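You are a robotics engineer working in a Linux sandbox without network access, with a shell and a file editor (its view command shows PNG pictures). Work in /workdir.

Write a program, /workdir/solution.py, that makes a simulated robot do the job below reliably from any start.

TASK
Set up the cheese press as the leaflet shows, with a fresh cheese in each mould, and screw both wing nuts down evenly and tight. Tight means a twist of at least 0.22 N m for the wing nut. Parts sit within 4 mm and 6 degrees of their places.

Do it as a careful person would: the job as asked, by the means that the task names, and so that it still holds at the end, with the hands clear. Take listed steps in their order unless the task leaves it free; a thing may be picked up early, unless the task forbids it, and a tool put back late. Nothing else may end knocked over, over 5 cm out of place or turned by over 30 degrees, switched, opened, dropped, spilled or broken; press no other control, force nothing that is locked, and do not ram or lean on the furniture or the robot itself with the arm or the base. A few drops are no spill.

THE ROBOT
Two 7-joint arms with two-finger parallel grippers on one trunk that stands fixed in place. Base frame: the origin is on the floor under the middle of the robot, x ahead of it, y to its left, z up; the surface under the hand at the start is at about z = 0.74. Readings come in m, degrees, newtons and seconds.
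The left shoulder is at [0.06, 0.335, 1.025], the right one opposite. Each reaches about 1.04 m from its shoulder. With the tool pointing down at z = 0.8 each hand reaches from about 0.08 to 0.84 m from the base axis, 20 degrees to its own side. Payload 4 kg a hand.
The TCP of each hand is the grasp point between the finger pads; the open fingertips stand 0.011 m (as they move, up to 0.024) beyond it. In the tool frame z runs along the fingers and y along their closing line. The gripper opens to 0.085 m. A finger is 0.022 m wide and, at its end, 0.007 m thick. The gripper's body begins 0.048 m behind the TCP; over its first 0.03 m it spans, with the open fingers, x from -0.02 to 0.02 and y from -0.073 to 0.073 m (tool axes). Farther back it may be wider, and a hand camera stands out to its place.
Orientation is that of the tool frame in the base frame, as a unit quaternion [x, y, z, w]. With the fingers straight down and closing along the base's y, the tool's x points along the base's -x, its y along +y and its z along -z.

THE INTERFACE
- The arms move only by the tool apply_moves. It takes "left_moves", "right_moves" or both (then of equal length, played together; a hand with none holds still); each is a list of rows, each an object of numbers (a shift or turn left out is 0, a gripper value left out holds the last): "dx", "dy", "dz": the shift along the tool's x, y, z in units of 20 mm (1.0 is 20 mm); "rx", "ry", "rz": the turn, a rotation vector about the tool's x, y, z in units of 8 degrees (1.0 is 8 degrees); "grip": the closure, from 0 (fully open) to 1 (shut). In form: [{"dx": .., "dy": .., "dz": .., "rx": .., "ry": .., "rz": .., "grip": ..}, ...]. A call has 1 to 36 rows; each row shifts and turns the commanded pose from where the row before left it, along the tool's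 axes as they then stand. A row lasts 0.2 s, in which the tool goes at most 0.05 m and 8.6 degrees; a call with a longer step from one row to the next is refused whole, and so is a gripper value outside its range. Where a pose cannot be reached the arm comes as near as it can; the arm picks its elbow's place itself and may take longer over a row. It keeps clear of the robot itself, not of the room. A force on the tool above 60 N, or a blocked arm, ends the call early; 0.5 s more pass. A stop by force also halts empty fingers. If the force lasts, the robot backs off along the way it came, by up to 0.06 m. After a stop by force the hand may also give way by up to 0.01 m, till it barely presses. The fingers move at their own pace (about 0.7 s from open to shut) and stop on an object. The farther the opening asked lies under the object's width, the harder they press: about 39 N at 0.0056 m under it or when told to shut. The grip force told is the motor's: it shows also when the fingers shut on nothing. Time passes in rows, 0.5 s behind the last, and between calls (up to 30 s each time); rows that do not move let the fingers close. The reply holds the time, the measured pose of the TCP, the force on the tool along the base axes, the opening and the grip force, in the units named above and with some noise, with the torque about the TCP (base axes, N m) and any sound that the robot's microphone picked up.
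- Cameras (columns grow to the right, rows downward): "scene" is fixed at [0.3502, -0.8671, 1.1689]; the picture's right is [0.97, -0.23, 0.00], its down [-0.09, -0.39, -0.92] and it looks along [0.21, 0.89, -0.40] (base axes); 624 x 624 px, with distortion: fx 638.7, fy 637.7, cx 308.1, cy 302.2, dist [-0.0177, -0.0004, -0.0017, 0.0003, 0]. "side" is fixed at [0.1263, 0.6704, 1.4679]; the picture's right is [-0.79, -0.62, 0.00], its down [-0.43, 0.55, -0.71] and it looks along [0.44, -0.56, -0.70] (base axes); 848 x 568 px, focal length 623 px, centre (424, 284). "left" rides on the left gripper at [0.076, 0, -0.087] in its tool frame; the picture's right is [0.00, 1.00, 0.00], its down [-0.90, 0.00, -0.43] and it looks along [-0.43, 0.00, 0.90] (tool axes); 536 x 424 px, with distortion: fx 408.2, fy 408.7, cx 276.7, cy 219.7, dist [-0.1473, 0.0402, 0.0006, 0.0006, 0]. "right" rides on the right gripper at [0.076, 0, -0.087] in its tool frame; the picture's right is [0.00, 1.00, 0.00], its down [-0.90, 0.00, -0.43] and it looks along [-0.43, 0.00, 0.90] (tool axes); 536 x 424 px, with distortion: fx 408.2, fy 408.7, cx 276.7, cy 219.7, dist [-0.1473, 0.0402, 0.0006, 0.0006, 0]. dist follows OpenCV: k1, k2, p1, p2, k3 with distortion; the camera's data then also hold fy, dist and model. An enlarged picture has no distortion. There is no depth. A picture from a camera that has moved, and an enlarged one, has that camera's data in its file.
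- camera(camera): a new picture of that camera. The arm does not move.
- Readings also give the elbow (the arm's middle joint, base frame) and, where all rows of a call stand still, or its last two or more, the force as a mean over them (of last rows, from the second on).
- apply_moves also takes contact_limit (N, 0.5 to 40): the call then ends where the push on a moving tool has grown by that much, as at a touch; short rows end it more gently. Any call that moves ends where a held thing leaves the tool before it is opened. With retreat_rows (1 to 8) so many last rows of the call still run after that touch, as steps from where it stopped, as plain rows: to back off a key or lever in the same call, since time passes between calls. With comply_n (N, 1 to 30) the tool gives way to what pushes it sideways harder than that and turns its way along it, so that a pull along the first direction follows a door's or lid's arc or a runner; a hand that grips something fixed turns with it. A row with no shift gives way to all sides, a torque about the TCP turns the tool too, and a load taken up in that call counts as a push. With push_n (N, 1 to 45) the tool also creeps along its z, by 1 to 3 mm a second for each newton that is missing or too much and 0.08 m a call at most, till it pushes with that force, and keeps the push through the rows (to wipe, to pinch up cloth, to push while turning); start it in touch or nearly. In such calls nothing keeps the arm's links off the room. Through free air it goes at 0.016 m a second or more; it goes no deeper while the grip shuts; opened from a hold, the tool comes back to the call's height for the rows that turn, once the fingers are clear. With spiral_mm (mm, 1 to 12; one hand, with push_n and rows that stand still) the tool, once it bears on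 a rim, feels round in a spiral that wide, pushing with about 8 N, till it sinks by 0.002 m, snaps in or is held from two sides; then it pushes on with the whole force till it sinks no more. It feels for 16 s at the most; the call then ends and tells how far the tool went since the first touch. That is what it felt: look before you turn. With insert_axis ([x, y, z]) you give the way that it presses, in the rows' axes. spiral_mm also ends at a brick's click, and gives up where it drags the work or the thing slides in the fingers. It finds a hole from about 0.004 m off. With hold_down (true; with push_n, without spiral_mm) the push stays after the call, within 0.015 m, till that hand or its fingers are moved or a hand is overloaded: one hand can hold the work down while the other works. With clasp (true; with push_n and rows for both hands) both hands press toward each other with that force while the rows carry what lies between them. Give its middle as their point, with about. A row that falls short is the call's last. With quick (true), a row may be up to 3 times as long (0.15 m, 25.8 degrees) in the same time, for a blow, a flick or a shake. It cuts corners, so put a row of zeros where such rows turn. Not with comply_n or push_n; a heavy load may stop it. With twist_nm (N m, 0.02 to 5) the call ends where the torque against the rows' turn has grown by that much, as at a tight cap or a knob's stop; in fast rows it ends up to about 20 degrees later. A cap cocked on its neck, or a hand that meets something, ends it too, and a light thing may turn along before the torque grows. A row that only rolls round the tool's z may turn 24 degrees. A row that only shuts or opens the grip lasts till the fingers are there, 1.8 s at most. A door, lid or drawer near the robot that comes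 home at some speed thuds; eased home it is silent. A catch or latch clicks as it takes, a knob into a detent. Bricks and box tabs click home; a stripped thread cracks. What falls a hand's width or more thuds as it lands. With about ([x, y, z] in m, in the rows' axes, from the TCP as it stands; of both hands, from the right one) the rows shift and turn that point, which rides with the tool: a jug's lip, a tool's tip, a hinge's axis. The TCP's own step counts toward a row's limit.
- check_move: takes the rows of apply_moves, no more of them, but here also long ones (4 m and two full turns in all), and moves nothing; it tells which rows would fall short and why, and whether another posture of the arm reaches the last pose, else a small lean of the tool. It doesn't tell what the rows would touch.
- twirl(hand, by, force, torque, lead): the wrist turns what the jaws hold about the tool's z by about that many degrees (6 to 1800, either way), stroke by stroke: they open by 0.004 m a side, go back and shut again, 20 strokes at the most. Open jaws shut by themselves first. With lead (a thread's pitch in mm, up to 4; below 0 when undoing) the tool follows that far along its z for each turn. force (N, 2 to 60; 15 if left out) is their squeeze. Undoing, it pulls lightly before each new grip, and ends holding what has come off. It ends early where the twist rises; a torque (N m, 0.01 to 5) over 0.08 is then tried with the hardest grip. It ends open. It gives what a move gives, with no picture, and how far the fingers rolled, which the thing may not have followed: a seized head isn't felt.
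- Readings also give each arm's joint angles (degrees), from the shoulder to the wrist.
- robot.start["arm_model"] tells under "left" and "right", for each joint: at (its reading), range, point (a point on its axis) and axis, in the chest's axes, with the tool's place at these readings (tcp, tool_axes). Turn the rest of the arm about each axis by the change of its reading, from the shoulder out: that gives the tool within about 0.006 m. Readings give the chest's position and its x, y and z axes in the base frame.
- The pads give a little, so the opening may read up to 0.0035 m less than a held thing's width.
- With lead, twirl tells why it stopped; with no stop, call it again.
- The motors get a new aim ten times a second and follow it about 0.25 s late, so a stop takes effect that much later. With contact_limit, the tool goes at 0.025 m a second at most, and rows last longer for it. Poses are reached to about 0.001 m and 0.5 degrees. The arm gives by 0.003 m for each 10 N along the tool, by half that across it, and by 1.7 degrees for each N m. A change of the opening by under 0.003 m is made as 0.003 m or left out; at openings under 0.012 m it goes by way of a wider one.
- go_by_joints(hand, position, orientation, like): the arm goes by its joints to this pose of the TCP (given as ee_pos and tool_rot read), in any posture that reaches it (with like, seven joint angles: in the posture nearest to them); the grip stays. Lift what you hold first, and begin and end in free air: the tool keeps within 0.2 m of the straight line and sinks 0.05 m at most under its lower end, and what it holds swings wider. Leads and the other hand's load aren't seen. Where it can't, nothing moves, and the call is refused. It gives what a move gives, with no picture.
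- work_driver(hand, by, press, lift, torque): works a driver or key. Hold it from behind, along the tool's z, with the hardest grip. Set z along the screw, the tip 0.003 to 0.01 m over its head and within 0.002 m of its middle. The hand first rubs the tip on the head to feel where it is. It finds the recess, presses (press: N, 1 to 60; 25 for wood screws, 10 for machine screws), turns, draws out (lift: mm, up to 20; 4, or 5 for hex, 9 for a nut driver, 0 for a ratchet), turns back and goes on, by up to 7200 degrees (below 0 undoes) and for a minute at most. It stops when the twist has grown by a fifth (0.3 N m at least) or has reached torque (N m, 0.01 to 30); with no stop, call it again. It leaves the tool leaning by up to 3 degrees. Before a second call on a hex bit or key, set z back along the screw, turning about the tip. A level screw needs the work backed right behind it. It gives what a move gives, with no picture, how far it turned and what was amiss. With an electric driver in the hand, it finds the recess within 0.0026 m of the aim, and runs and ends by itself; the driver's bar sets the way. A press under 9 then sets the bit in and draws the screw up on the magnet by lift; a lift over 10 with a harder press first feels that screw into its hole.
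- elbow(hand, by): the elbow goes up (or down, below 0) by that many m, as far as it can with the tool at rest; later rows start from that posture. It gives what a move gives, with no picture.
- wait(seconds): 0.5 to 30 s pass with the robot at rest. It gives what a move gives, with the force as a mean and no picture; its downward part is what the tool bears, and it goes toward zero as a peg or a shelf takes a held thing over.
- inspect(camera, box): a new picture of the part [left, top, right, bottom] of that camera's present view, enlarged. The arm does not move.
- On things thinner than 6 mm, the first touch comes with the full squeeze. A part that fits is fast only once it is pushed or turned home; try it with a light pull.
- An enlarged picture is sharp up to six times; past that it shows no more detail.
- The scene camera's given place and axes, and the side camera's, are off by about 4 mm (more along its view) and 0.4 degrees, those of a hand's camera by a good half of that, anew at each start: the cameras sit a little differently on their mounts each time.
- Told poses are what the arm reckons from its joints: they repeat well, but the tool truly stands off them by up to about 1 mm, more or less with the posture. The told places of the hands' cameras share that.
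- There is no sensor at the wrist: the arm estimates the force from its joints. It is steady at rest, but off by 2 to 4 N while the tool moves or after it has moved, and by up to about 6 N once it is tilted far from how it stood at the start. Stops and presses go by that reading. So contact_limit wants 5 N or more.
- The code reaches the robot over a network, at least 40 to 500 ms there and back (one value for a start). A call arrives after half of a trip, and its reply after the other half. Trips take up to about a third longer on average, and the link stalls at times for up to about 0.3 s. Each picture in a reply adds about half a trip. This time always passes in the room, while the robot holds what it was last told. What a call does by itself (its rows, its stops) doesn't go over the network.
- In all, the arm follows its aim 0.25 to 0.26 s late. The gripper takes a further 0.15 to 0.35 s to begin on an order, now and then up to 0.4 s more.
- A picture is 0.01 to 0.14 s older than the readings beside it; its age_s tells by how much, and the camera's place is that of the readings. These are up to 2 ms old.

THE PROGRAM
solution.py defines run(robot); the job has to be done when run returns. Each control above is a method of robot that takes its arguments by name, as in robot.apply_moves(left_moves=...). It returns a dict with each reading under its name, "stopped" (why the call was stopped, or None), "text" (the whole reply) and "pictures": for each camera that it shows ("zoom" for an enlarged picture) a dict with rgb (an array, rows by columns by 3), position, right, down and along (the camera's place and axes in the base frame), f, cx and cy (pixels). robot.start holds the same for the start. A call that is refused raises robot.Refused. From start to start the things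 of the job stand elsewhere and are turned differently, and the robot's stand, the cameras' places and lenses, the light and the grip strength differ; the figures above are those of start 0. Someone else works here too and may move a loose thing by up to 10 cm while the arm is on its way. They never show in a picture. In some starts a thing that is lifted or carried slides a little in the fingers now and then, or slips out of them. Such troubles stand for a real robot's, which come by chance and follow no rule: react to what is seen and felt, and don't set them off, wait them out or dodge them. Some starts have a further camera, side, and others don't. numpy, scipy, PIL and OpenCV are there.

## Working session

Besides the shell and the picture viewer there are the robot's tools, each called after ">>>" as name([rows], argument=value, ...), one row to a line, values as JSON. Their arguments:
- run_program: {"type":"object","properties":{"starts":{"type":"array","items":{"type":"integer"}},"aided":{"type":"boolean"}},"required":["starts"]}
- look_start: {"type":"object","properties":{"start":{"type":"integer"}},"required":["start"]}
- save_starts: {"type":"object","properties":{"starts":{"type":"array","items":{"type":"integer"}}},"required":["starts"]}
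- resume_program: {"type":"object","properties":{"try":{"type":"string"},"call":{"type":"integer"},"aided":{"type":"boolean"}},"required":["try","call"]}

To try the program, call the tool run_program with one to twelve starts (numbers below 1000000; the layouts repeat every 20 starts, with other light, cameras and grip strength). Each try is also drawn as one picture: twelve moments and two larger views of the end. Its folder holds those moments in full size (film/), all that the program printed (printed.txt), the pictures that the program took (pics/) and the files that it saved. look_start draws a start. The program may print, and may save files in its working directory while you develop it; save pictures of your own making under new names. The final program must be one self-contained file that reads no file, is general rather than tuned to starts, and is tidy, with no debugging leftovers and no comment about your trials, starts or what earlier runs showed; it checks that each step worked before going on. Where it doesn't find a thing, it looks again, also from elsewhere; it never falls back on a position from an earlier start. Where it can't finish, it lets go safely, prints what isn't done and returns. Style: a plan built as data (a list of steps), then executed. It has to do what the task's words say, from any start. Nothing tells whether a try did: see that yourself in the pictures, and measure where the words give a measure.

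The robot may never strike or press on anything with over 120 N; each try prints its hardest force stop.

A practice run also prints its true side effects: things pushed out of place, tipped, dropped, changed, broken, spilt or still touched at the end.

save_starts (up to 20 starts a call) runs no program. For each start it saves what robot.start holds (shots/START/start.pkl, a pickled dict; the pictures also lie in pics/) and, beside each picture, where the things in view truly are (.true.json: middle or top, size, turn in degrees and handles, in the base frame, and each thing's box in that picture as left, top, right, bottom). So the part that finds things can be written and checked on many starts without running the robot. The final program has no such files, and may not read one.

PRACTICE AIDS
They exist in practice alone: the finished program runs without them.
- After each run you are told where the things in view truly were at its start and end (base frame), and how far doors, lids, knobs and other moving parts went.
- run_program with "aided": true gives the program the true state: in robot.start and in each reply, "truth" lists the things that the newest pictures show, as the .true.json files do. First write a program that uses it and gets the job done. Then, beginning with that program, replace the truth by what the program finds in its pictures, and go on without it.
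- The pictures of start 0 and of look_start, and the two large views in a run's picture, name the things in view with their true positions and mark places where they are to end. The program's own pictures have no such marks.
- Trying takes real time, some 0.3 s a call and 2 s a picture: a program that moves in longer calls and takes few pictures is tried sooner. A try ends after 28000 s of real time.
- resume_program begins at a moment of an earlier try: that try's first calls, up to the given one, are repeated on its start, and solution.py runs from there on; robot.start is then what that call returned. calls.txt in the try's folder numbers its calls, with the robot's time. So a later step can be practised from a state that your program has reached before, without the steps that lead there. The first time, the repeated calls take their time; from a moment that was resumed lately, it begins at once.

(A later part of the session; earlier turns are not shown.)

```bash
cd /workdir; cat src/d_arm.py
```

```text
# ---------------------------------------------------------------------------------------- arms

UPPER_ARM, FOREARM = 0.4208, 0.3143
NEAREST, FARTHEST = 0.29, 0.727
SHARPEST = np.cos(np.radians(112))
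ROW_KEYS = "dx", "dy", "dz", "rx", "ry", "rz"
LET_GO = "left the tool"
SAG = 0.035
SHARES = np.linspace(0, 1, 21)

Load = namedtuple("Load", "thing grip pose")


class Slipped(Trouble):
    """The held part has left the fingers."""


def pointing(yaw, pitch=0.0):
    """The tool pointing down; at yaw 0 its camera is toward the robot, and pitch raises the camera."""
    return spin(Z, yaw) @ spin(Y, pitch) @ np.diag([-1.0, 1.0, -1.0])


def yaw_and_lean(R):
    lean = unit(np.array([R[1, 2], -R[0, 2], 0])) * np.degrees(np.arccos(min(-R[2, 2], 1)))
    return bearing(-(spin(lean, -1) @ R)[:, 0]), lean


class Hand:
    """One arm with its gripper and camera; aim is the pose that it was last told to hold."""

    def __init__(self, robot, name, side):
        self.robot, self.name, self.side = robot, name, side
        self.shoulder = np.array(robot.start["chest position"]) + (0.06, 0.335 * side, 0)
        self.lens = robot.start["pictures"][name]
        self.load, self.parked = None, False
        self.read(robot.start)
        self.resync()
        self.told_mount = self.mount = self.pose.inverse() @ camera_pose(self.lens)

    def read(self, reply):
        position, turn, self.force, self.torque, self.opening, self.squeeze, joints = (
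            np.array(reply[f"{self.name}_{key}"])
            for key in ("ee_pos", "tool_rot", "ft_force", "ft_torque", "grip_width", "finger_force", "joint angles"))
        self.pose, self.wrist_roll = Pose(position, Rotation.from_quat(turn).as_matrix()), -self.side * joints[6]

    def resync(self):
        self.aim, self.landings = self.pose, 1

    @property
    def downward(self):
        return (-self.aim.R[2]).tolist()

    def arm(self, pose):
        """The line from the shoulder to the wrist."""
        return pose.p - WRIST * pose.R[:, 2] - self.shoulder

    def heading(self, pose):
        """The wrist's roll: 0 with the camera away from the shoulder. It cannot pass through 180."""
        return wrap(yaw_and_lean(pose.R)[0] - bearing(self.arm(pose)) - 180)

    def turn_to(self, goal):
        present = self.wrist_roll + wrap(self.heading(self.aim) - self.wrist_roll)
        return self.heading(goal) - present + wrap(bearing(self.arm(goal)) - bearing(self.arm(self.aim)))

    def forearm(self, pose):
        """The forearm's direction with the elbow up."""
        arm = self.arm(pose)
        reach = np.clip(norm(arm), NEAREST, FARTHEST)
        dip = np.degrees(np.arccos((reach ** 2 + FOREARM ** 2 - UPPER_ARM ** 2) / (2 * reach * FOREARM)))
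        return spin(unit(np.array([-arm[1], arm[0], 0])), dip) @ unit(arm)

    def strain(self, pose):
        """How awkward a pose is for the arm; infinite if it is out of safe reach."""
        arm, across = self.arm(pose), -self.side * pose.p[1]
        reach = np.sqrt(arm @ arm)
        ahead = 0.19 if -self.side * arm[1] > 0.22 else 0.1
        if not NEAREST + 0.006 < reach < FARTHEST - 0.006 or pose.R[2, 2] > -0.42 or across > 0.22 or arm[0] < ahead:
            return np.inf
        heading = abs(self.heading(pose))
        if heading > 150 or self.forearm(pose) @ pose.R[:, 2] < SHARPEST + 0.04:
            return np.inf
        return (heading / 150) ** 4 + max(0, reach - 0.69) / 0.04 + max(0, 0.36 - reach) / 0.1 + 2 * max(0, across)

    def leaned(self, pose, pivot=None):
        """The pose, leaned just as far as it takes for the wrist to reach it and to bend to it."""
        for _ in range(25):
            arm, forearm = self.arm(pose), self.forearm(pose)
            excess = norm(arm) - np.clip(norm(arm), NEAREST, FARTHEST)
            overbent = SHARPEST - forearm @ pose.R[:, 2]
            if abs(excess) > 0.0002:
                pose = pose.turned(-unit(np.cross(Z, arm)) * np.clip(150 * excess, -4, 4), pivot)
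            elif overbent > 0.002:
                pose = pose.turned(unit(np.cross(pose.R[:, 2], forearm)) * 35 * overbent, pivot)
            else:
                break
        return pose

    def line(self, start, goal, turn=None):
        """The pose at any share of the straight way, on which the yaw changes by about turn."""
        (yaw, lean), (goal_yaw, goal_lean) = yaw_and_lean(start.R), yaw_and_lean(goal.R)
        turn = wrap(goal_yaw - yaw) if turn is None else turn + wrap(goal_yaw - yaw - turn)
        return lambda t: Pose(start.p + t * (goal.p - start.p),
                              spin(lean + t * (goal_lean - lean), 1) @ pointing(yaw + t * turn))

    def way(self, start, goal, turn=None, step=0.04, detour=np.zeros((len(SHARES), 3))):
        """Poses along the straight line or a detour from it, eased at both ends and at most step apart."""
        line = self.line(start, goal, turn)

        def at(t):
            return self.leaned(line(t).shifted([np.interp(t, SHARES, offsets) for offsets in detour.T]))

        poses = [at(t) for t in SHARES]
        progress = np.cumsum([0] + [max(norm(b.p - a.p) / step, norm(turn_of(a.R.T @ b.R)) / 7.5, 1e-9)
                                    for a, b in zip(poses, poses[1:])])
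        strides = np.ones(int(progress[-1] + 2) if progress[-1] > 0.5 else 1)
        strides[[0, -1]] = 0.5
        return [at(t) for t in np.interp(np.cumsum(strides) / strides.sum() * progress[-1], progress, SHARES)]

    def send(self, rows, **limits):
        reply = self.robot.apply_moves(**{self.name + "_moves": rows}, **limits)
        self.read(reply)
        self.parked = False
        stopped = reply["stopped"]
        if stopped:
            self.resync()
        if self.load and (LET_GO in (stopped or "") or not self.holds(self.load.grip.jaws.width)):
            raise Slipped(f"the {self.load.thing.kind.name} slipped out of the fingers")
        return stopped

    def holds(self, width):
        return max(width - 0.006, width / 3) < self.opening < width + 0.004

    def play(self, poses, opening=None, **limits):
        """Goes through the poses; tells whether one of the limits ended the move early."""
        for first in range(0, len(poses), 36):
            part, rows = poses[first:first + 36], []
            for before, after in zip([self.aim] + part, part):
                step = before.inverse() @ after
                values = np.round(np.r_[step.p / 0.02, turn_of(step.R) / 8], 6)
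                rows.append({key: float(value) for key, value in zip(ROW_KEYS, values)})
            if opening is not None:
                rows[0]["grip"] = float(1 - opening / FULL_OPENING)
            stopped = self.send(rows, **limits)
            if stopped and LET_GO in stopped:
                return self.move(poses[-1], **limits)
            if stopped and not limits:
                raise Trouble(f"the {self.name} arm stopped: {stopped}")
            if stopped:
                return True
            self.settle_on(part[-1], limits)
        return False

    def settle_on(self, aim, limits):
        """Follows the pose that the arm is holding, which shows in where it lands in free air."""
        self.aim = aim
        off, twist = self.pose.p - aim.p, turn_of(self.pose.R @ aim.R.T)
        if "push_n" in limits:
            self.resync()
        elif norm(off) > 0.006 or norm(twist) > 3:
            self.resync()
            raise Trouble(f"the {self.name} arm fell {norm(off) / MM:.0f} mm short")
        elif not limits:
            self.landings = min(self.landings + 1, 5)
            self.aim = aim.turned(twist / self.landings).shifted(off / self.landings)

    def move(self, goal, step=0.04, **limits):
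        return self.play(self.way(self.aim, goal, step=step), **limits)

    def rise(self, height, step=0.012):
        self.move(self.aim.shifted(height * Z), step)

    def feel(self, goal, limit=6):
        """Comes down onto the goal, gently at the end; tells how far from it something held the hand up."""
        height = max(0, self.aim.p[2] - goal.p[2])
        poses = [self.aim, goal.shifted(height * Z), goal.shifted(min(height, 0.009) * Z), goal]
        ways = [self.way(a, b, step=step) for a, b, step in zip(poses, poses[1:], (0.005, 0.005, 0.002))]
        touched = self.play(sum(ways, []), contact_limit=limit)
        return norm(self.pose.p - goal.p) if touched else self.pose.p[2] - goal.p[2]

    def wriggle(self):
        """Presses straight down and feels round in a spiral till the held part sinks."""
        self.send([{}, {}], push_n=5, spiral_mm=4, insert_axis=self.downward)
        self.resync()

    def screw_on(self, degrees):
        """Turns the held nut onto its thread, and off again unless it then holds against a light pull."""
        hub, steps = self.aim(self.load.pose.p), np.linspace(0, degrees, 17)[1:]
        self.play([self.aim.turned(-step * Z, hub) for step in steps], push_n=4, insert_axis=self.downward)
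        start = self.aim
        self.play([start.shifted(lift * MM * Z) for lift in (1, 2, 3, 4, 4)], contact_limit=15)
        if self.pose.p[2] > start.p[2] + 0.0016:
            self.play([self.aim.turned(step * Z, hub) for step in steps])
            raise Trouble("the wing nut has not taken on its thread")
        self.play([start.shifted(MM * Z)], contact_limit=15)

    def roll(self, degrees, pace):
        """The poses of a roll about the tool's own axis, clockwise as seen from above."""
        count = max(1, int(np.ceil(abs(degrees) / pace)))
        return [self.aim @ Pose(R=spin(Z, degrees * n / count)) for n in range(1, count + 1)]

    def open_to(self, opening):
        self.send([{"grip": float(1 - opening / FULL_OPENING)}])

    def grasp(self, jaws):
        """Shuts the fingers on a part; on a soft one a little tighter each time, till they just bear."""
        for tighter in (0, 0.0004, 0.0008, 0.0012) if jaws.squeeze else (0,):
            if tighter:
                self.open_to(jaws.width + 0.004)
            self.open_to(jaws.squeeze - tighter)
            self.send([{}] * 3)
            if self.squeeze > 1.9:
                return self.holds(jaws.width)
        return False

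    def clearance(self, tool, obstacles, floor, opening=None):
        """The room that the hand and its load have to spare at a pose."""
        gaps = obstacles.gaps(tool, hand_boxes(opening or self.opening), floor) - BOX_MARGINS
        if self.load:
            shape = self.load.thing.kind.shape
            sagging = shape.bounds - np.outer((1, 0), SAG * shape.size[0] * Z)
            gaps = np.r_[gaps, obstacles.gaps(tool @ self.load.pose, sagging[None], floor)]
        return gaps.min()

    def raised(self, tool, obstacles, floor, spare, opening=None):
        """The pose, raised just as far as it takes to have so much room to spare."""
        while (short := spare - self.clearance(self.leaned(tool), obstacles, floor, opening)) > 0:
            if tool.p[2] > 1.25:
                raise Trouble(f"there is no clear way for the {self.name} hand")
            tool = tool.shifted(np.clip(short + 0.0005, 0.002, 0.02) * Z)
        return tool

    def in_the_way(self, tool, opening=None):
        """What blocks the camera's view: the fingers, and the load if there is one."""
        screens = [(finger_shape(opening or self.opening), tool)]
        return screens + [(self.load.thing.kind.shape, tool @ self.load.pose)] if self.load else screens

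    def look(self, box=None):
        """A view from the hand's camera, enlarged if a box is given, and the tool's pose for it."""
        reply = self.robot.inspect(camera=self.name, box=box) if box else self.robot.camera(camera=self.name)
        picture, = reply["pictures"].values()
        tool = camera_pose(picture) @ self.told_mount.inverse()
        return View(picture, tool @ self.mount, self.in_the_way(tool)), tool

    def calibrate(self):
        """Finds where the camera truly sits from how it sees the hand's own pads."""
        offsets = []
        for opening in (0.045, 0.035, 0.025, 0.04, 0.03):
            self.open_to(opening)
            view, _ = self.look(box=[170, 225, 384, 395])
            view.camera, view.screens = self.told_mount, []
            found = fit([view], pad_strips(self.opening), Pose(), freedom(0.008 * np.eye(3)))
            if found.quality > 0.6:
                offsets.append(found.pose.p)
            if len(offsets) >= 2 and norm(offsets[-1] - offsets[-2]) < 0.0008:
                self.mount = self.told_mount.shifted(-np.mean(offsets[-2:], 0))
                return
        raise Trouble(f"the {self.name} camera does not make out its own fingers")
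```

```bash
cd /workdir; cat src/e_room.py
```

```text
# ------------------------------------------------------------------------------------ the room

STOCK = [BASE, LEAFLET, BAR, PAN, BOARD] + 2 * [MOULD, CHEESE, FOLLOWER, PUSHER, WASHER, NUT]
CELL = 0.004
# The heights over the table of the faces on which a part may lie, and with those between them.
LEVELS = [height * MM for height in (0, 26, 38, 82, 88, 94, 124, 144)]
LIFTS = sorted(LEVELS + [height * MM for height in (13, 52, 67, 109, 155)])
CORNER, FAR_CORNER = np.array([0.15, -0.68]), np.array([1.1, 0.68])

Find = namedtuple("Find", "merit pose rest awry")


class Thing:
    """A thing on the table; its pose is None while it is not known or the thing is in a hand.
    After a fall it may lie awry: on anything, and only roughly as in its rest."""

    def __init__(self, kind, pose=None, rest=UPRIGHT):
        self.kind, self.pose, self.rest = kind, pose, rest
        self.fitted, self.awry, self.last_seen = False, False, None

    @property
    def skin(self):
        return self.pose(self.kind.shape.skin)

    @property
    def middle(self):
        return self.pose(self.kind.shape.middle)

    def lose(self, near=None):
        self.last_seen, self.pose = self.pose.p if near is None else near, None
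        self.fitted = self.awry = False

    def assume(self, find):
        self.pose, self.rest, self.awry = find.pose, find.rest, False
        if find.awry:
            self.lie_awry(find.pose)

    def lie_awry(self, pose):
        """Notes a pose with the rest that is nearest to it, in which the part's x axis is the level one."""
        rests = [rest for rest in (*self.kind.rests, *self.kind.tumbles) if rest is not ON_POST]
        self.rest, self.awry = min(rests, key=lambda rest: abs(rest.tilt - pose.tilt)), True
        tipped = Pose(pose.p, spin(Z, bearing(pose.R[:, 2]) - 90) @ spin(X, -pose.tilt))
        self.pose = pose if not self.rest.tilt else likest(self.kind, pose, tipped) if self.kind.period else tipped


def look_alikes(period, pose, rest=UPRIGHT):
    """The poses in which a part looks the same as in this one."""
    return [pose] if rest.tilt else [pose @ Pose(R=spin(Z, yaw)) for yaw in range(0, 360, period or 15)]


def likest(kind, pose, model, rest=UPRIGHT):
    return max(look_alikes(kind.period, pose, rest), key=lambda alike: np.trace(alike.R.T @ model.R))


def levelled(pose, rest):
    """The pose without any lean, or without any roll about its own axis for a part that lies."""
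    if not rest.tilt:
        return Pose.flat(*pose.p, pose.yaw)
    hub = pose(rest.local(rest.p[2] * Z))
    return Pose.flat(*(hub - rest.p[2] * Z), bearing(pose.R[:, 2]) - 90) @ rest


def cells(points):
    return np.round((points[..., :2].clip(CORNER, FAR_CORNER - CELL) - CORNER) / CELL).astype(np.int32)


def footprints(clouds):
    """A floor plan with each cloud's convex outline filled in."""
    plan = np.zeros(cells(FAR_CORNER)[::-1] + 1, np.uint8)
    for cloud in clouds:
        cv2.fillConvexPoly(plan, cv2.convexHull(cells(cloud)), 1)
    return plan


def plan_values(plan, points):
    return plan[tuple(cells(points).T[::-1])]


class Room:
    """What is known of the things on the table."""

    def __init__(self):
        self.things = [Thing(kind) for kind in STOCK]
        self.base, self.washer_rest = self.things[0], Thing(REST)
        self.press = []
        self.add_to_press(self.base)
        self.table, self.sides = np.zeros((0, 3)), (0.0, 0.0)

    def known(self, without=()):
        return [thing for thing in (*self.things, self.washer_rest) if thing.pose and thing not in without]

    def loose(self, kind):
        return [thing for thing in self.things if thing.kind is kind and not thing.fitted]

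    def nearest(self, kind, point):
        return min((part for part in self.press if part.kind is kind), key=lambda part: norm(part.pose.p - point))

    def part(self, kind, side):
        """The press's part of this kind on the left (1) or right (-1)."""
        return self.nearest(kind, self.base.pose(side * ROD * X))

    def screens(self, target=None):
        """What may hide the target; the base does not hide its own rods."""
        without = [target, self.base] if target and target.kind is ROD_END else [target]
        return [(thing.kind.shape, thing.pose) for thing in self.known(without)]

    def obstacles(self, without=()):
        return Obstacles([thing.skin for thing in self.known(without)], self.sides)

    def add_rods(self):
        self.base.pose = likest(BASE, self.base.pose, Pose(R=spin(Z, 90)))
        for side in (-1, 1):
            self.add_to_press(Thing(ROD_END, self.base.pose @ Pose((side * ROD, 0, ROD_TOP))))

    def add_to_press(self, thing):
        thing.fitted = True
        self.press.append(thing)

    def place(self, thing, pose):
        """Notes a thing's pose; the press moves as a whole, and the washers' rest with a washer on it."""
        move = pose @ thing.pose.inverse()
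        if thing.fitted and thing.kind is NUT:
            far_rod = 2 * self.base.pose.p - thing.pose.p
            swing = wrap(bearing(pose.p - far_rod) - bearing(thing.pose.p - far_rod))
            move = Pose(pose.p - thing.pose.p).turned(swing * Z, pose.p)
        if thing.fitted:
            for part in self.press:
                part.pose = move @ part.pose
        elif thing.rest is ON_POST and self.washer_rest.pose and norm(pose.p - thing.pose.p) > 0.003:
            self.washer_rest.pose = move @ self.washer_rest.pose
        thing.pose = pose

    def take_stock(self, views, wanted, least):
        """Searches views from above for the wanted things, which must not be known at present."""
        chart, finds = Chart(views, CORNER, FAR_CORNER), []
        for kind in dict.fromkeys(thing.kind for thing in wanted):
            for rest in kind.rests:
                for score, guess in chart.search(kind, rest, 2 * STOCK.count(kind) + 1):
                    if score > 0.1:
                        found = fit(views, kind.shape, guess, on_table(kind, rest, 0.006, 6), self.screens())
                        finds.append((np.sqrt(score * found.quality), kind, rest, found.pose))
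        for score, kind, rest, pose in sorted(finds, key=lambda find: -find[0]):
            missing = [thing for thing in wanted if thing.kind is kind and not thing.pose]
            taken = footprints(thing.skin for thing in self.known([self.washer_rest]))
            if missing and score > least and plan_values(taken, pose(kind.shape.skin)).mean() < 0.3:
                missing[0].pose, missing[0].rest = pose, rest
        posts = [thing.pose.p for thing in self.loose(WASHER) if thing.pose and thing.rest is ON_POST]
        if len(posts) == 2 and norm(posts[0] - posts[1]) < 0.06:
            self.washer_rest.pose = Pose.flat(*np.mean(posts, 0)[:2], TABLE, bearing(posts[0] - posts[1]))
        self.note_table()

    def whereabouts(self, views, thing, near, reach, heights=(0, 0)):
        """Where views suggest that a lost thing lies, in any way and about so high over the table; best first."""
        kind, reach, finds = thing.kind, reach + thing.kind.shape.size.max() / 2, []
        chart = Chart(views, np.maximum(near[:2] - reach, CORNER), np.minimum(near[:2] + reach, FAR_CORNER))
        lifts = [lift for lift in LIFTS if heights[0] - 0.005 < lift < heights[1] + 0.005]
        guesses = [(score, guess, rest, rest in kind.rests and lift in LEVELS)
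                   for rest in (*kind.rests, *kind.tumbles) for lift in (lifts[:1] if rest is ON_POST else lifts)
                   for score, guess in chart.search(kind, rest, 3, lift) if score and self.may_lie(thing, guess, 0.011)]
        for score, guess, rest, plain in sorted(guesses, key=lambda guess: -guess[0])[:16]:
            for awry in (False, True) if plain else (True,):
                free = anyhow(kind, guess, 0.008, 14) if awry else on_table(kind, rest, 0.006, 6)
                found = fit(views, kind.shape, guess, free, self.screens())
                merit = np.sqrt(score * found.quality * min(1, found.seen / len(views) / 0.4))
                if self.may_lie(thing, found.pose):
                    finds.append(Find(merit if awry else 1.1 * merit, found.pose, rest, awry))
        return sorted(finds, key=lambda find: -find.merit)

    def may_lie(self, thing, pose, leeway=0.005):
        """Whether a thing could lie there: on something, and not in anything."""
        shape = thing.kind.shape
        skin, middle = pose(shape.skin), pose(shape.middle)
        gap = skin[:, 2].min() - TABLE
        for other in self.known([thing]):
            if other.kind is thing.kind and norm(other.middle - middle) < max(0.025, 0.9 * shape.size.min()):
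                return False
            gap = min(gap, shape.distance(pose.local(other.skin)), other.kind.shape.distance(other.pose.local(skin)))
        return abs(gap) < leeway

    def note_table(self):
        """All between the places where parts have been seen is table; furniture may stand close beside that."""
        points = np.vstack([self.table] + [thing.skin for thing in self.known() if thing.kind is not LEAFLET])
        if len(points):
            right = points[:, 1].min() - (0.02 if len(self.table) else 0.09)
            self.sides = min(self.sides[0], right), max(self.sides[1], points[:, 1].max() + 0.02)
            self.table = points[cv2.convexHull(points[:, :2].astype(np.float32), returnPoints=False).ravel()]

    def free_table(self, without=()):
        """A floor plan of how far each place on the table is from the nearest thing."""
        things = footprints(thing.skin for thing in self.known(without))
        return cv2.distanceTransform(1 - things, cv2.DIST_L2, 3) * CELL * footprints([self.table])

    def detour(self, line):
        """The bend that keeps a load over free table and away from the rods, as far as that is worth it."""
        gaps, rods = self.free_table(), self.base.pose(RODS)

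        def risk(bend):
            points = line + bend
            by_rod = norm(points[:, None, :2] - rods[:, :2]).min(1) < 0.09
            risks = 1 + 3 * (plan_values(gaps, points) < 0.025) + 4 * by_rod + 99 * (points[:, 0] < 0.27)
            return risks[1:] @ norm(np.diff(points, axis=0))

        bulges = itertools.product(np.arange(-4, 3) * 0.04, np.arange(-2, 3) * 0.04, [0])
        return min((np.outer(4 * SHARES * (1 - SHARES), bulge) for bulge in bulges), key=risk)

    def free_spots(self, thing, rest):
        """Lists of poses in which the thing could be set down, one list for each place, the best place first."""
        gaps, skin = self.free_table([thing]), thing.kind.shape.skin[::3]
        period = 360 if rest.tilt else thing.kind.period
        spots = []
        for x, y in itertools.product(np.arange(0.28, 0.7, 0.025), np.arange(-0.35, 0.36, 0.05)):
            poses = [Pose.flat(x, y, TABLE, yaw) @ rest for yaw in range(0, period or 1, 30)]
            rooms = [plan_values(gaps, pose(skin)).min() for pose in poses]
            if max(rooms) > 0.012:
                merit = min(max(rooms), 0.07) - 0.08 * np.hypot(x - 0.42, y)
                spots.append((merit, [pose for pose, room in zip(poses, rooms) if room > 0.012]))
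        return [poses for _, poses in sorted(spots, key=lambda spot: -spot[0])]


class Obstacles:
    """Points that a hand has to keep clear of, with the table and whatever stands to both sides of the parts."""

    def __init__(self, clouds, sides):
        self.points, self.sides = np.vstack([np.zeros((0, 3))] + clouds).T.astype(np.float32, order="C"), sides

    def gaps(self, tool, boxes, floor=TABLE):
        """For each box riding on the tool, how far it is from the nearest obstacle."""
        centres, halves = (boxes[:, 1] + boxes[:, 0]) / 2, (boxes[:, 1] - boxes[:, 0]) / 2
        lows, highs = (tool(centres) + sign * halves @ np.abs(tool.R.T) for sign in (-1, 1))
        beside = np.minimum(lows[:, 1] - self.sides[0], self.sides[1] - highs[:, 1])
        gaps = np.minimum(lows[:, 2] - floor, np.maximum(beside, lows[:, 2] - TABLE - 0.24))
        near = ((self.points > lows.min(0)[:, None] - 0.035) & (self.points < highs.max(0)[:, None] + 0.035)).all(0)
        if near.any():
            x, y, z = (np.abs(along - centre[:, None]) - half[:, None]
                       for along, centre, half in zip(tool.local(self.points[:, near].T).T, centres.T, halves.T))
            gaps = np.minimum(gaps, np.maximum(np.maximum(x, y), z).min(1))
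        return gaps

    def squeeze(self, tool, opening):
        """How cramped the empty hand is at a pose; infinite if it may touch something."""
        spare = self.gaps(tool, hand_boxes(opening)) - BOX_MARGINS
        return np.inf if spare.min() < 0 else 0.5 * ((1 - spare / 0.012).clip(0) ** 2)[::2].sum()
```

```bash
cd /workdir; cat src/f_planner.py
```

```text
# ------------------------------------------------------------------------------ grips and carries

# Widths between the pads: of the part, on the way to it, as asked for when holding, and to let go.
Jaws = namedtuple("Jaws", "width opening squeeze release")
# The tool's pose in the part's frame, the point it pinches, and whether the part can be fitted from this grip.
Grip = namedtuple("Grip", "tool point jaws cost fine")
# A pose to bring a part to: how high it starts to go in, how far above it it is let go, and its turn on the way in.
Goal = namedtuple("Goal", "pose rest entry drop swing fine", defaults=(0.0, 0.0, 0.0, False))
Carry = namedtuple("Carry", "cost hand thing grip pick goal")

APPROACH, HOVER = 0.035, 0.008
DISC = "the follower's disc"
# The greatest tilts at which parts may be let go and still fall onto their feet.
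SLANTS = {NUT: (28,), MOULD: (28,), CHEESE: (28,), PUSHER: (28,), FOLLOWER: (28, 45, 55), WASHER: (28, 45), BAR: (45,)}
JAWS = {kind: Jaws(*np.array(widths) * MM) for kind, widths in {
    PAN: (2, 25, 0, 20), BOARD: (14, 35, 0, 30), MOULD: (60, 80, 0, 70), CHEESE: (51, 72, 49.6, 62),
    FOLLOWER: (16, 35, 0, 28), PUSHER: (38, 58, 0, 50), BAR: (34, 47, 0, 45), WASHER: (28, 44, 0, 38),
    NUT: (48, 64, 0, 60), DISC: (52, 72, 0, 64)}.items()}


def pinches(point, yaws, floor, jaws, rest=UPRIGHT, rolls=(0,), cost=0.0, fine=True):
    """Grips on a point of a resting part, in millimetres, with the pads' lowest corner at the height floor."""
    point = np.array(point) * MM
    for yaw, pitch, roll in itertools.product(yaws, (0, 10, -10, 20, -20, 30, -30), rolls):
        R = spin(spin(Z, yaw)[:, 0], roll) @ pointing(yaw, pitch)
        corner = PAD_HALF * abs(R[2, 0]) + (jaws.opening / 2 + 0.007) * abs(R[2, 1])
        depth = (point[2] - floor * MM - corner) / -R[2, 2]
        tool = rest.inverse() @ Pose(point + (depth - fingertip(jaws.width)) * R[:, 2], R)
        awkward = cost + 0.04 * abs(pitch) + 0.02 * max(0, -pitch) + 0.1 * abs(roll)
        if depth > 0:
            yield Grip(tool, rest.local(point), jaws, awkward, fine and abs(pitch) <= 20 and not roll)


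def bar_grips():
    for side, (offset, cost) in itertools.product((-1, 1), ((50, 0.0), (70, 0.8), (100, 1.5))):
        point, yaw = (side * offset, 0, 13), 90 + 90 * side
        yield from pinches(point, [yaw], 2.5, JAWS[BAR], UPRIGHT, (0, 7, -7, 14, -14), cost, offset < 80)
        yield from pinches(point, [yaw + 180], 2.5, JAWS[BAR], UPRIGHT, (0, 7, -7, 14, -14), cost + 0.5, False)


def lying_nut_grips(rest, length):
    """Endwise, to move the nut, and by its wing tips, of which one may lie right on the table."""
    endwise = Jaws(length * MM, 0.036, 0.0, 0.028)
    yield from pinches((0, -3, 9), (0, 180), 1.5, endwise, rest, cost=1.0, fine=False)
    for slant, side in itertools.product((0,) if rest is NUT_ROLLED else range(-30, 51, 10), (1, -1)):
        R = pointing(90 * side, slant * side)
        edge, y = (-side, max(3.5, 12 - 0.3 * slant)) if slant > 0 else (side, -5 - 0.2 * slant)
        tool = Pose(np.array([0, y, 0.4]) * MM - R @ (edge * PAD_HALF, 0, fingertip(JAWS[NUT].width)), R)
        yield Grip(rest.inverse() @ tool, 0.015 * Z, JAWS[NUT], 0.01 * (50 - slant) + 0.3 * (side < 0), False)


def tumbled_grips(kind, rest, height, jaws):
    """Across a round part that has tipped over, best slanted from its top's side; or endwise, to move it."""
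    point, top, length = height * MM * Z, kind.shape.size[0] / MM, kind.shape.bounds[1, 2]
    if round(rest.tilt) == 90 and kind is not FOLLOWER:
        endwise = Jaws(length, length + 0.018, (length - 0.0008) * bool(jaws.squeeze), length + 0.012)
        yield from pinches((0, 0, top - 10), (0, 180), max(top / 2 - 8, top - 24), endwise, rest, cost=1.0, fine=False)
    for slant, side, depth in itertools.product(range(-45, 61, 15), (1, -1), (0.008, 0.004)):
        R = pointing(90 * side, slant * side)
        tool = Pose(rest(point) + (depth - fingertip(jaws.width)) * R[:, 2], R)
        cost = 0.01 * abs(slant - rest.tilt / 2) + 0.3 * (side < 0) + 0.5 * (depth < 0.008)
        yield Grip(rest.inverse() @ tool, point, jaws, cost, False)


GRIPS = {key: sorted(grips, key=lambda grip: grip.cost) for key, grips in {
    (PAN, UPRIGHT): [*pinches((20, 46, 13), [180], 7, JAWS[PAN]), *pinches((-20, 46, 13), [0], 7, JAWS[PAN])],
    (BOARD, UPRIGHT): pinches((0, 0, 26), range(0, 180, 30), 17, JAWS[BOARD]),
    (MOULD, UPRIGHT): pinches((0, 0, 38), [0], 25, JAWS[MOULD]),
    (CHEESE, UPRIGHT): pinches((0, 0, 37), [0], 29, JAWS[CHEESE]),
    (FOLLOWER, UPRIGHT): pinches((0, 0, 23), [0], 15, JAWS[FOLLOWER]),
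    (PUSHER, UPRIGHT): pinches((0, 0, 20), [0], 10, JAWS[PUSHER]),
    (BAR, UPRIGHT): bar_grips(),
    (WASHER, ON_POST): pinches((0, 0, 2), [0], -4, JAWS[WASHER]),
    (WASHER, UPRIGHT): pinches((0, 0, 3.5), [0], 1.1, JAWS[WASHER]),
    (NUT, UPRIGHT): pinches((0, 0, 14), [90], 5, JAWS[NUT]),
    (NUT, NUT_LYING): lying_nut_grips(NUT_LYING, 16),
    (NUT, NUT_ROLLED): lying_nut_grips(NUT_ROLLED, 16.5),
    (NUT, NUT_SLUMPED): lying_nut_grips(NUT_SLUMPED, 18.8),
    (BAR, *BAR.tumbles): [grip for x in (-40, 0, 40) for grip in pinches(
        (x, 0, 26), (0, 180), 17, Jaws(0.02, 0.04, 0.0, 0.05), *BAR.tumbles, fine=False)],
    **{(kind, rest): tumbled_grips(kind, rest, height, JAWS[like])
       for kind, height, like in ((MOULD, 36, MOULD), (CHEESE, 30, CHEESE), (FOLLOWER, 6, DISC), (PUSHER, 20, PUSHER),
                                  (WASHER, 2, WASHER)) for rest in kind.tumbles}}.items()}


def resting_pose(goal, held):
    """The tool's pose that brings a part, held at this pose, to where it is let go."""
    return (goal.pose @ held.inverse()).shifted(goal.drop * Z)


class Planner:
    """Chooses hand, grip and goal for one thing, by way of free spots on the table if need be."""

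    def __init__(self, room, hands, thing, failures):
        self.room, self.hands, self.thing, self.failures = room, hands, thing, failures
        self.obstacles = room.obstacles([thing])

    def cheapest(self, hand, options, opening):
        """The cost and the choice of the best option: a choice, its own cost, and the tool's poses for it."""
        strained = []
        for choice, cost, tools in options:
            if hand.strain(tools[0]) < np.inf:
                cost += sum(norm(tools[0].p - failed.p) < 0.03 and norm(turn_of(tools[0].R.T @ failed.R)) < 25
                            for failed in self.failures)
                strained.append((cost + max(map(hand.strain, tools)), choice, tools))
        best = np.inf, None
        for cost, choice, tools in sorted(strained, key=lambda option: option[0]):
            above = [tools[0].shifted(rise * Z) for rise in (0.025, 0.055, 0.085, 0.12)]
            for share, poses in (1, tools), (0.5, above):
                if cost < best[0]:
                    cost += share * max(self.obstacles.squeeze(tool, opening) for tool in poses)
            if cost < best[0]:
                best = cost, choice
        return best

    def best_pick(self, hand, grip, pose, rest):
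        options = [(part, 0.0, [part @ grip.tool, (part @ grip.tool).shifted(APPROACH * Z)])
                   for part in look_alikes(self.thing.kind.period, pose, rest)]
        return self.cheapest(hand, options, grip.jaws.opening)

    def ways_to(self, goal):
        """The goals that come to the same as this one. A part that is let go at a slant settles on its foot."""
        kind = self.thing.kind
        slants = SLANTS[kind] if self.thing.rest.tilt and goal.rest is UPRIGHT and not goal.fine else ()
        slanted = [kind.tipped(slant) for slant in slants]
        for pose in look_alikes(0 if goal.swing else kind.period, goal.pose, goal.rest):
            yield goal._replace(pose=pose)
            for rest in slanted:
                yield goal._replace(pose=pose @ Pose(R=rest.R), drop=rest.p[2] + 0.0006)

    def best_goal(self, hand, grip, held, goals):
        options = []
        for goal in (way for goal in goals if grip.fine or not goal.fine for way in self.ways_to(goal)):
            tool = resting_pose(goal, held)
            tools = [tool, tool.shifted((goal.entry + HOVER) * Z)]
            tools += [tool.turned(-share * goal.swing * Z, goal.pose.p) for share in (0.5, 1) if goal.swing]
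            if abs(tool.R[2, 1]) < 0.75:
                options.append((goal, 0.017 * goal.pose.tilt * (goal.rest is UPRIGHT), tools))
        return self.cheapest(hand, options, grip.jaws.release)

    def best_carry(self, pose, rest, goals, memory):
        """The cheapest single carry from a pose to one of the goals; memory keeps what the goals cost."""
        best = Carry(np.inf, *[None] * 5)
        for grip, hand in itertools.product(GRIPS[self.thing.kind, rest], self.hands):
            key = hand, grip.tool.p.tobytes(), grip.tool.R.tobytes(), grip.fine
            if grip.cost >= best.cost or memory.get(key, [0])[0] + grip.cost >= best.cost:
                continue
            cost, part = self.best_pick(hand, grip, pose, rest)
            if grip.cost + cost < best.cost:
                if key not in memory:
                    memory[key] = self.best_goal(hand, grip, grip.tool.inverse(), goals)
                if grip.cost + cost + memory[key][0] < best.cost:
                    best = Carry(grip.cost + cost + memory[key][0], hand, self.thing, grip, part, memory[key][1])
        return best

    def free_spots(self, rest):
        """Goals on the table, place by place. The fingers reach below a washer, so it is let go higher."""
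        drop = 0.0055 if self.thing.kind is WASHER else 0.0
        return [[Goal(pose, rest, drop=drop) for pose in poses] for poses in self.room.free_spots(self.thing, rest)]

    def stepping_stones(self, goals, rest, limit, places):
        """Free spots, at so many places at most, from which one carry leads to one of the goals."""
        stones, memory = [], {}
        for spots in self.free_spots(rest)[:8 * places] if goals else []:
            good = [spot for spot in spots if self.best_carry(spot.pose, rest, goals, memory).cost < limit]
            stones, places = stones + good, places - bool(good)
            if not places:
                break
        return stones

    def on_its_side(self):
        """The rest in which the thing is put down if it cannot be stood up at once."""
        if self.thing.kind is NUT:
            return [NUT_ROLLED] * bool(self.thing.rest.tilt)
        return [rest for rest in self.thing.kind.tumbles if abs(rest.tilt - 90) < 1 and self.thing.rest.tilt]

    def spot_for_load(self, hand):
        """A free spot on the table on which the hand can put what it holds."""
        for rest in (UPRIGHT, *self.on_its_side()):
            options = [self.best_goal(hand, hand.load.grip, hand.load.pose, spots) for spots in self.free_spots(rest)]
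            ranked = [(cost + 0.03 * rank, goal) for rank, (cost, goal) in enumerate(options) if cost < np.inf]
            if ranked:
                return min(ranked, key=lambda option: option[0])[1]
        raise GiveUp(f"there is no room to put the {self.thing.kind.name} down")

    def next_carry(self, seat):
        """The first of the fewest carries that bring the thing to its seat, with easy ones preferred."""
        thing = self.thing
        for limit, places in (3.5, 5), (6.0, 5), (np.inf, 5), (np.inf, 150):
            goals = [seat]
            for rest in (UPRIGHT, *self.on_its_side(), None):
                carry = self.best_carry(thing.pose, thing.rest, goals, {})
                if carry.cost < limit:
                    return carry._replace(cost=carry.cost + 10 * (not carry.goal.fine) + 10 * bool(carry.goal.rest.tilt))
                if rest is None:
                    break
                goals = self.stepping_stones(goals, rest, limit, places)
        return None
```

```bash
cd /workdir; cat src/g_pilot.py
```

```text
# ---------------------------------------------------------------------- getting about and looking

OVER_PARTS, OVER_PRESS = TABLE + 0.058, TABLE + ROD_TOP + 0.007
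STRAIGHT_DOWN = 25.5
SURVEY = (0.40, 0.14), (0.68, 0.14), (0.68, 0.42), (0.40, 0.42)
SIDESTEPS = sorted(itertools.product((0, 0.02, 0.045, -0.025), (0, -0.03, 0.03, -0.07, 0.07)), key=norm)
CONVINCING, LIKELY, CLEAR = 0.33, 0.47, 0.55
# How far a held part may turn about its own axes: as a rule, and when it has slid.
PLAY = {PAN: [(0, 0, 0.5), (0, 0, 1.5)], BAR: [(0, 0, 0.5), (0, 0, 1.5)],
        BOARD: [(0, 0, 3), (0, 0, 9)], NUT: [(0, 7, 5), (0, 8, 20)]}


class Missing(Trouble):
    """A thing is not where it was last seen."""

    def __init__(self, thing):
        super().__init__(f"the {thing.kind.name} is not where it was")
        self.thing = thing


class Pilot:
    """Takes the hands round the room without touching anything, and keeps the room up to date."""

    def __init__(self, robot):
        self.hands = Hand(robot, "left", 1), Hand(robot, "right", -1)
        self.room, self.poor_views = Room(), []

    def legs(self, hand, goal):
        """Up, across and down; a load is carried no higher than it takes to clear what is in its way."""
        obstacles, turn = self.room.obstacles(), hand.turn_to(goal)
        spare = min(0.02, (norm(level(goal.p - hand.aim.p)) + 0.003 * abs(turn)) / 5)
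        poses = list(map(hand.line(hand.aim, goal, turn), SHARES))
        line = np.array([pose.p for pose in poses])
        points = line + (self.room.detour(line) if hand.load else 0)
        if hand.load:
            points[:, 2] = line[:, 2].min()
        spares = np.minimum(spare, 0.007 + norm(points[:, None, :2] - points[[0, -1], :2]).min(1) / 6)
        needs = [hand.raised(Pose(point, pose.R), obstacles, TABLE + 2 * spare, least).p[2]
                 for point, pose, least in zip(points, poses, spares)]
        needs[0], needs[-1] = max(needs[0], line[0, 2]), max(needs[-1], line[-1, 2])
        points[:, 2] = (needs - (norm(points[:, None, :2] - points[:, :2]) - 0.035).clip(0)).max(1)
        start, end = Pose(points[0], hand.aim.R), Pose(points[-1], goal.R)
        legs = [hand.way(hand.aim, start, step=0.025), hand.way(hand.aim, goal, turn, detour=points - line),
                hand.way(end, goal, step=0.016)]
        return [leg for leg, rise in zip(legs, (start.p - hand.aim.p, Z, end.p - goal.p)) if rise[2] > 1e-6]

    def go(self, hand, goal, opening=None):
        hand.play([pose for leg in self.legs(hand, goal) for pose in leg + leg[-1:]], opening)

    def come_over(self, hand, goal):
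        """Goes to stand above a pose, if it is more than a small correction away."""
        if norm(level(goal.p - hand.aim.p)) > 0.006:
            self.go(hand, goal.shifted(max(0, hand.aim.p[2] - goal.p[2]) * Z))

    def park(self, hand):
        if not hand.parked:
            self.go(hand, Pose((0.38, 0.44 * hand.side, 1.06), pointing(180)))
            hand.parked = True

    def travel(self, hand, goal, opening=None):
        """Goes to a pose with the other hand out of the way."""
        for other in self.hands:
            if other is not hand:
                self.park(other)
        self.go(hand, goal, opening)

    def vantage(self, hand, work, things, floor, opening=None):
        """A clear pose near the place of work from which the camera tells best where the things are."""
        obstacles, ahead = self.room.obstacles(), unit(level(-work.R[:, 0]))
        best = np.inf, None
        for back, aside in SIDESTEPS:
            tool = work.shifted(aside * np.cross(Z, ahead) - back * ahead)
            cost = 0.006 * np.hypot(back, aside)
            if cost > best[0] - 0.0006:
                break
            tool = hand.leaned(hand.raised(tool, obstacles, floor, 0.002, opening))
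            sight = Sight(hand.lens, tool @ hand.mount, hand.in_the_way(tool, opening))
            cost += 0.002 * sum(norm(sight.camera.p - place) < 0.018 for place in self.poor_views)
            for thing in things:
                free = on_table(thing.kind, thing.rest, 0.005, 3)
                trace = Trace(sight, thing.kind.shape, thing.pose, free, self.room.screens(thing))
                seen = trace.weights.sum() / thing.kind.shape.edges[:, 6].sum()
                cost += (3 * doubt_of(thing.kind.shape, thing.pose, free, trace.firmness())
                         + 0.005 * norm(sight.camera.p - thing.pose.p) + 0.003 * max(0, 0.5 - seen)) / len(things)
            best = min(best, (cost, tool), key=lambda option: option[0])
        return best[1]

    def locate(self, views, thing, shift=0.005, turn=3):
        """Corrects a thing's pose from views, the newest of which has to show it."""
        shape, screens, options = thing.kind.shape, self.room.screens(thing), []
        for leeway, merit in (1, 1.15), (2.5, 1):
            for rest in (NUT_LYING, NUT_SLUMPED) if thing.rest.tilt else (thing.rest,):
                guess = thing.pose @ thing.rest.inverse() @ rest
                free = on_table(thing.kind, rest, leeway * shift, leeway * turn)
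                if rest is NUT_LYING:
                    free = np.vstack([free, freedom(turns=[20 * guess.R[:, 2]])])
                found = fit(views[-1:], shape, guess, free, screens)
                options.append((merit * found.quality, found, rest))
            _, found, rest = max(options, key=lambda option: option[0])
            if found.quality > CLEAR:
                break
        if found.quality < CONVINCING or found.doubt > 0.001:
            self.poor_views.append(views[-1].camera.p)
            raise Missing(thing)
        if len(views) > 1:
            found = fit(views, shape, found.pose, on_table(thing.kind, rest, 0.002, 1), screens)
        thing.rest = NUT_ROLLED if rest is NUT_LYING and abs(found.pose.R[2, 0]) > 0.1 else rest
        self.room.place(thing, levelled(found.pose, rest))

    def examine(self, views, thing):
        """Corrects the pose of a loose thing that may not lie as it should."""
        kind, screens = thing.kind, self.room.screens(thing)
        found = fit(views, kind.shape, thing.pose, anyhow(kind, thing.pose, 0.008, 10), screens)
        if not thing.awry:
            plain = fit(views, kind.shape, thing.pose, on_table(kind, thing.rest, 0.005, 6), screens)
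            if plain.quality > min(CLEAR, found.quality / 1.25):
                return self.locate(views, thing)
        found = fit(views, kind.shape, found.pose, anyhow(kind, found.pose, 0.005, 8), screens)
        if found.quality < LIKELY or found.doubt > 0.0025 or not self.room.may_lie(thing, found.pose, 0.007):
            raise Missing(thing)
        thing.lie_awry(found.pose)

    def look_closely(self, thing, yaw=180):
        """A view of a thing from near by, taken by the empty hand that is nearer to it."""
        hand = min(self.hands, key=lambda hand: (bool(hand.load), norm(hand.shoulder - thing.pose.p)))
        work = Pose(thing.pose.p + 0.06 * Z, pointing(yaw))
        self.travel(hand, self.vantage(hand, work, [thing], OVER_PARTS, 0.07), 0.07)
        return hand.look()[0]

    def check_hold(self, hand, view, tool):
        """Corrects from a view how the part sits in the fingers; tells whether it was made out there."""
        thing, grip, held = hand.load
        pose, pinch = tool @ held, tool(grip.tool.local(grip.point))
        view.screens, fits = view.screens[:1], []
        for shift, swing, play in zip((0.002, 0.008), (1.5, 12), PLAY.get(thing.kind, [(0, 0, 0)] * 2)):
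            turns = [swing * tool.R[:, 1]] + [turn for turn in (pose.R * play).T if turn.any()]
            free = freedom([shift * tool.R[:, 0], shift / 2 * tool.R[:, 2], 0.0006 * tool.R[:, 1]], turns, pose.p - pinch)
            fits.append(fit([view], thing.kind.shape, pose, free, self.room.screens(thing)))
        found = fits[1] if fits[1].quality > 1.08 * fits[0].quality else fits[0]
        if found.quality > CONVINCING:
            hand.load = hand.load._replace(pose=tool.inverse() @ found.pose)
        elif hand.squeeze < 1:
            raise Slipped(f"the {thing.kind.name} is no longer between the fingers")
        else:
            self.poor_views.append(view.camera.p)
        view.screens = hand.in_the_way(tool)
        return found.quality > CONVINCING

    def off_the_rods(self, view, bar):
        """Whether a view shows the base swung out from under the crossbar, which is held at this pose."""
        base = self.room.base
        found = fit([view], BASE.shape, base.pose, on_table(BASE, UPRIGHT, 0.014, 8), self.room.screens(base))
        rods = likest(BASE, found.pose, bar)(RODS)
        return found.quality > CONVINCING and norm((rods - bar(RODS))[:, :2]).max() > 0.012

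    def look_down(self, hand, x, y, height):
        """A view from straight above a place."""
        tool = Pose(R=pointing(180, STRAIGHT_DOWN))
        self.travel(hand, tool.shifted((x, y, height) - tool(hand.mount.p)), None if hand.load else FULL_OPENING)
        return hand.look()[0]

    def make_out(self, thing, find):
        """Looks closely from two sides at a place where a lost thing may be; tells whether it is there."""
        thing.assume(find)
        middle, foot = thing.middle, thing.skin[:, 2].min() - TABLE
        views = [self.look_closely(thing, yaw) for yaw in (135, 225)]
        thing.pose = None
        finds = self.room.whereabouts(views, thing, middle, 0.04, (foot - 0.03, foot + 0.03))
        if finds and finds[0].merit > 0.37:
            thing.assume(finds[0])
            with contextlib.suppress(Missing):
                self.examine(views, thing)
                self.room.note_table()
                return True
        thing.pose = None
        return False

    def follow_up(self, thing, finds):
        """Tries the three likeliest places for a lost thing."""
        tried = []
        for find in finds:
            place = find.pose(thing.kind.shape.middle)
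            if find.merit > 0.27 and len(tried) < 3 and all(norm(level(place - other)) > 0.035 for other in tried):
                if self.make_out(thing, find):
                    return
                tried.append(place)

    def look_round(self, near):
        """Views from above of all round a point."""
        x, y = near[:2].clip((0.33, -0.5), (0.68, 0.5))
        hand = min(self.hands, key=lambda hand: (bool(hand.load), -hand.side * y))
        y = hand.side * max(hand.side * y, -0.15)
        return [self.look_down(hand, x + dx, y + dy, 1.17) for dx, dy in ((-0.05, 0.05), (-0.05, -0.05), (0.03, 0))]

    def search(self, wanted):
        """Looks for things that are not known: first round where they were, then all over, from new places."""
        strays = [thing for thing in wanted if thing.last_seen is not None]
        for thing in strays:
            near, heights = thing.last_seen, (0, thing.last_seen[2] - TABLE + 0.025)
            self.follow_up(thing, self.room.whereabouts(self.look_round(near), thing, near, 0.15, heights))
        for ahead, outward, least in (0, 0, 0.33), (-0.06, 0.07, 0.29), (0.03, -0.08, 0.25):
            wanted = [thing for thing in wanted if not thing.pose]
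            if wanted:
                views = [self.look_down(hand, x + ahead, (y + outward) * hand.side, 1.19)
                         for hand in self.hands for x, y in SURVEY]
                self.room.take_stock(views, [thing for thing in wanted if thing not in strays], least)
                for thing in (thing for thing in wanted if thing in strays):
                    self.follow_up(thing, self.room.whereabouts(views, thing, thing.last_seen, 1.0))
        return [thing for thing in wanted if not thing.pose]

    def find_press(self):
        """Finds the base again, and with it all that stands on it."""
        room, before = self.room, self.room.base.pose
        for hand in self.hands:
            hand.rise(max(0, 1.03 - hand.aim.p[2]))
        views = self.look_round(before.p)
        seats = {part: before.inverse() @ part.pose for part in room.press}
        for part in seats:
            part.pose = None
        finds = [find for find in room.whereabouts(views, room.base, before.p, 0.15) if find.merit > 0.3 and not find.awry]
        for part, seat in seats.items():
            part.pose = (likest(BASE, finds[0].pose, before) if finds else before) @ seat
        if not finds:
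            raise Trouble("the press is not made out")
```

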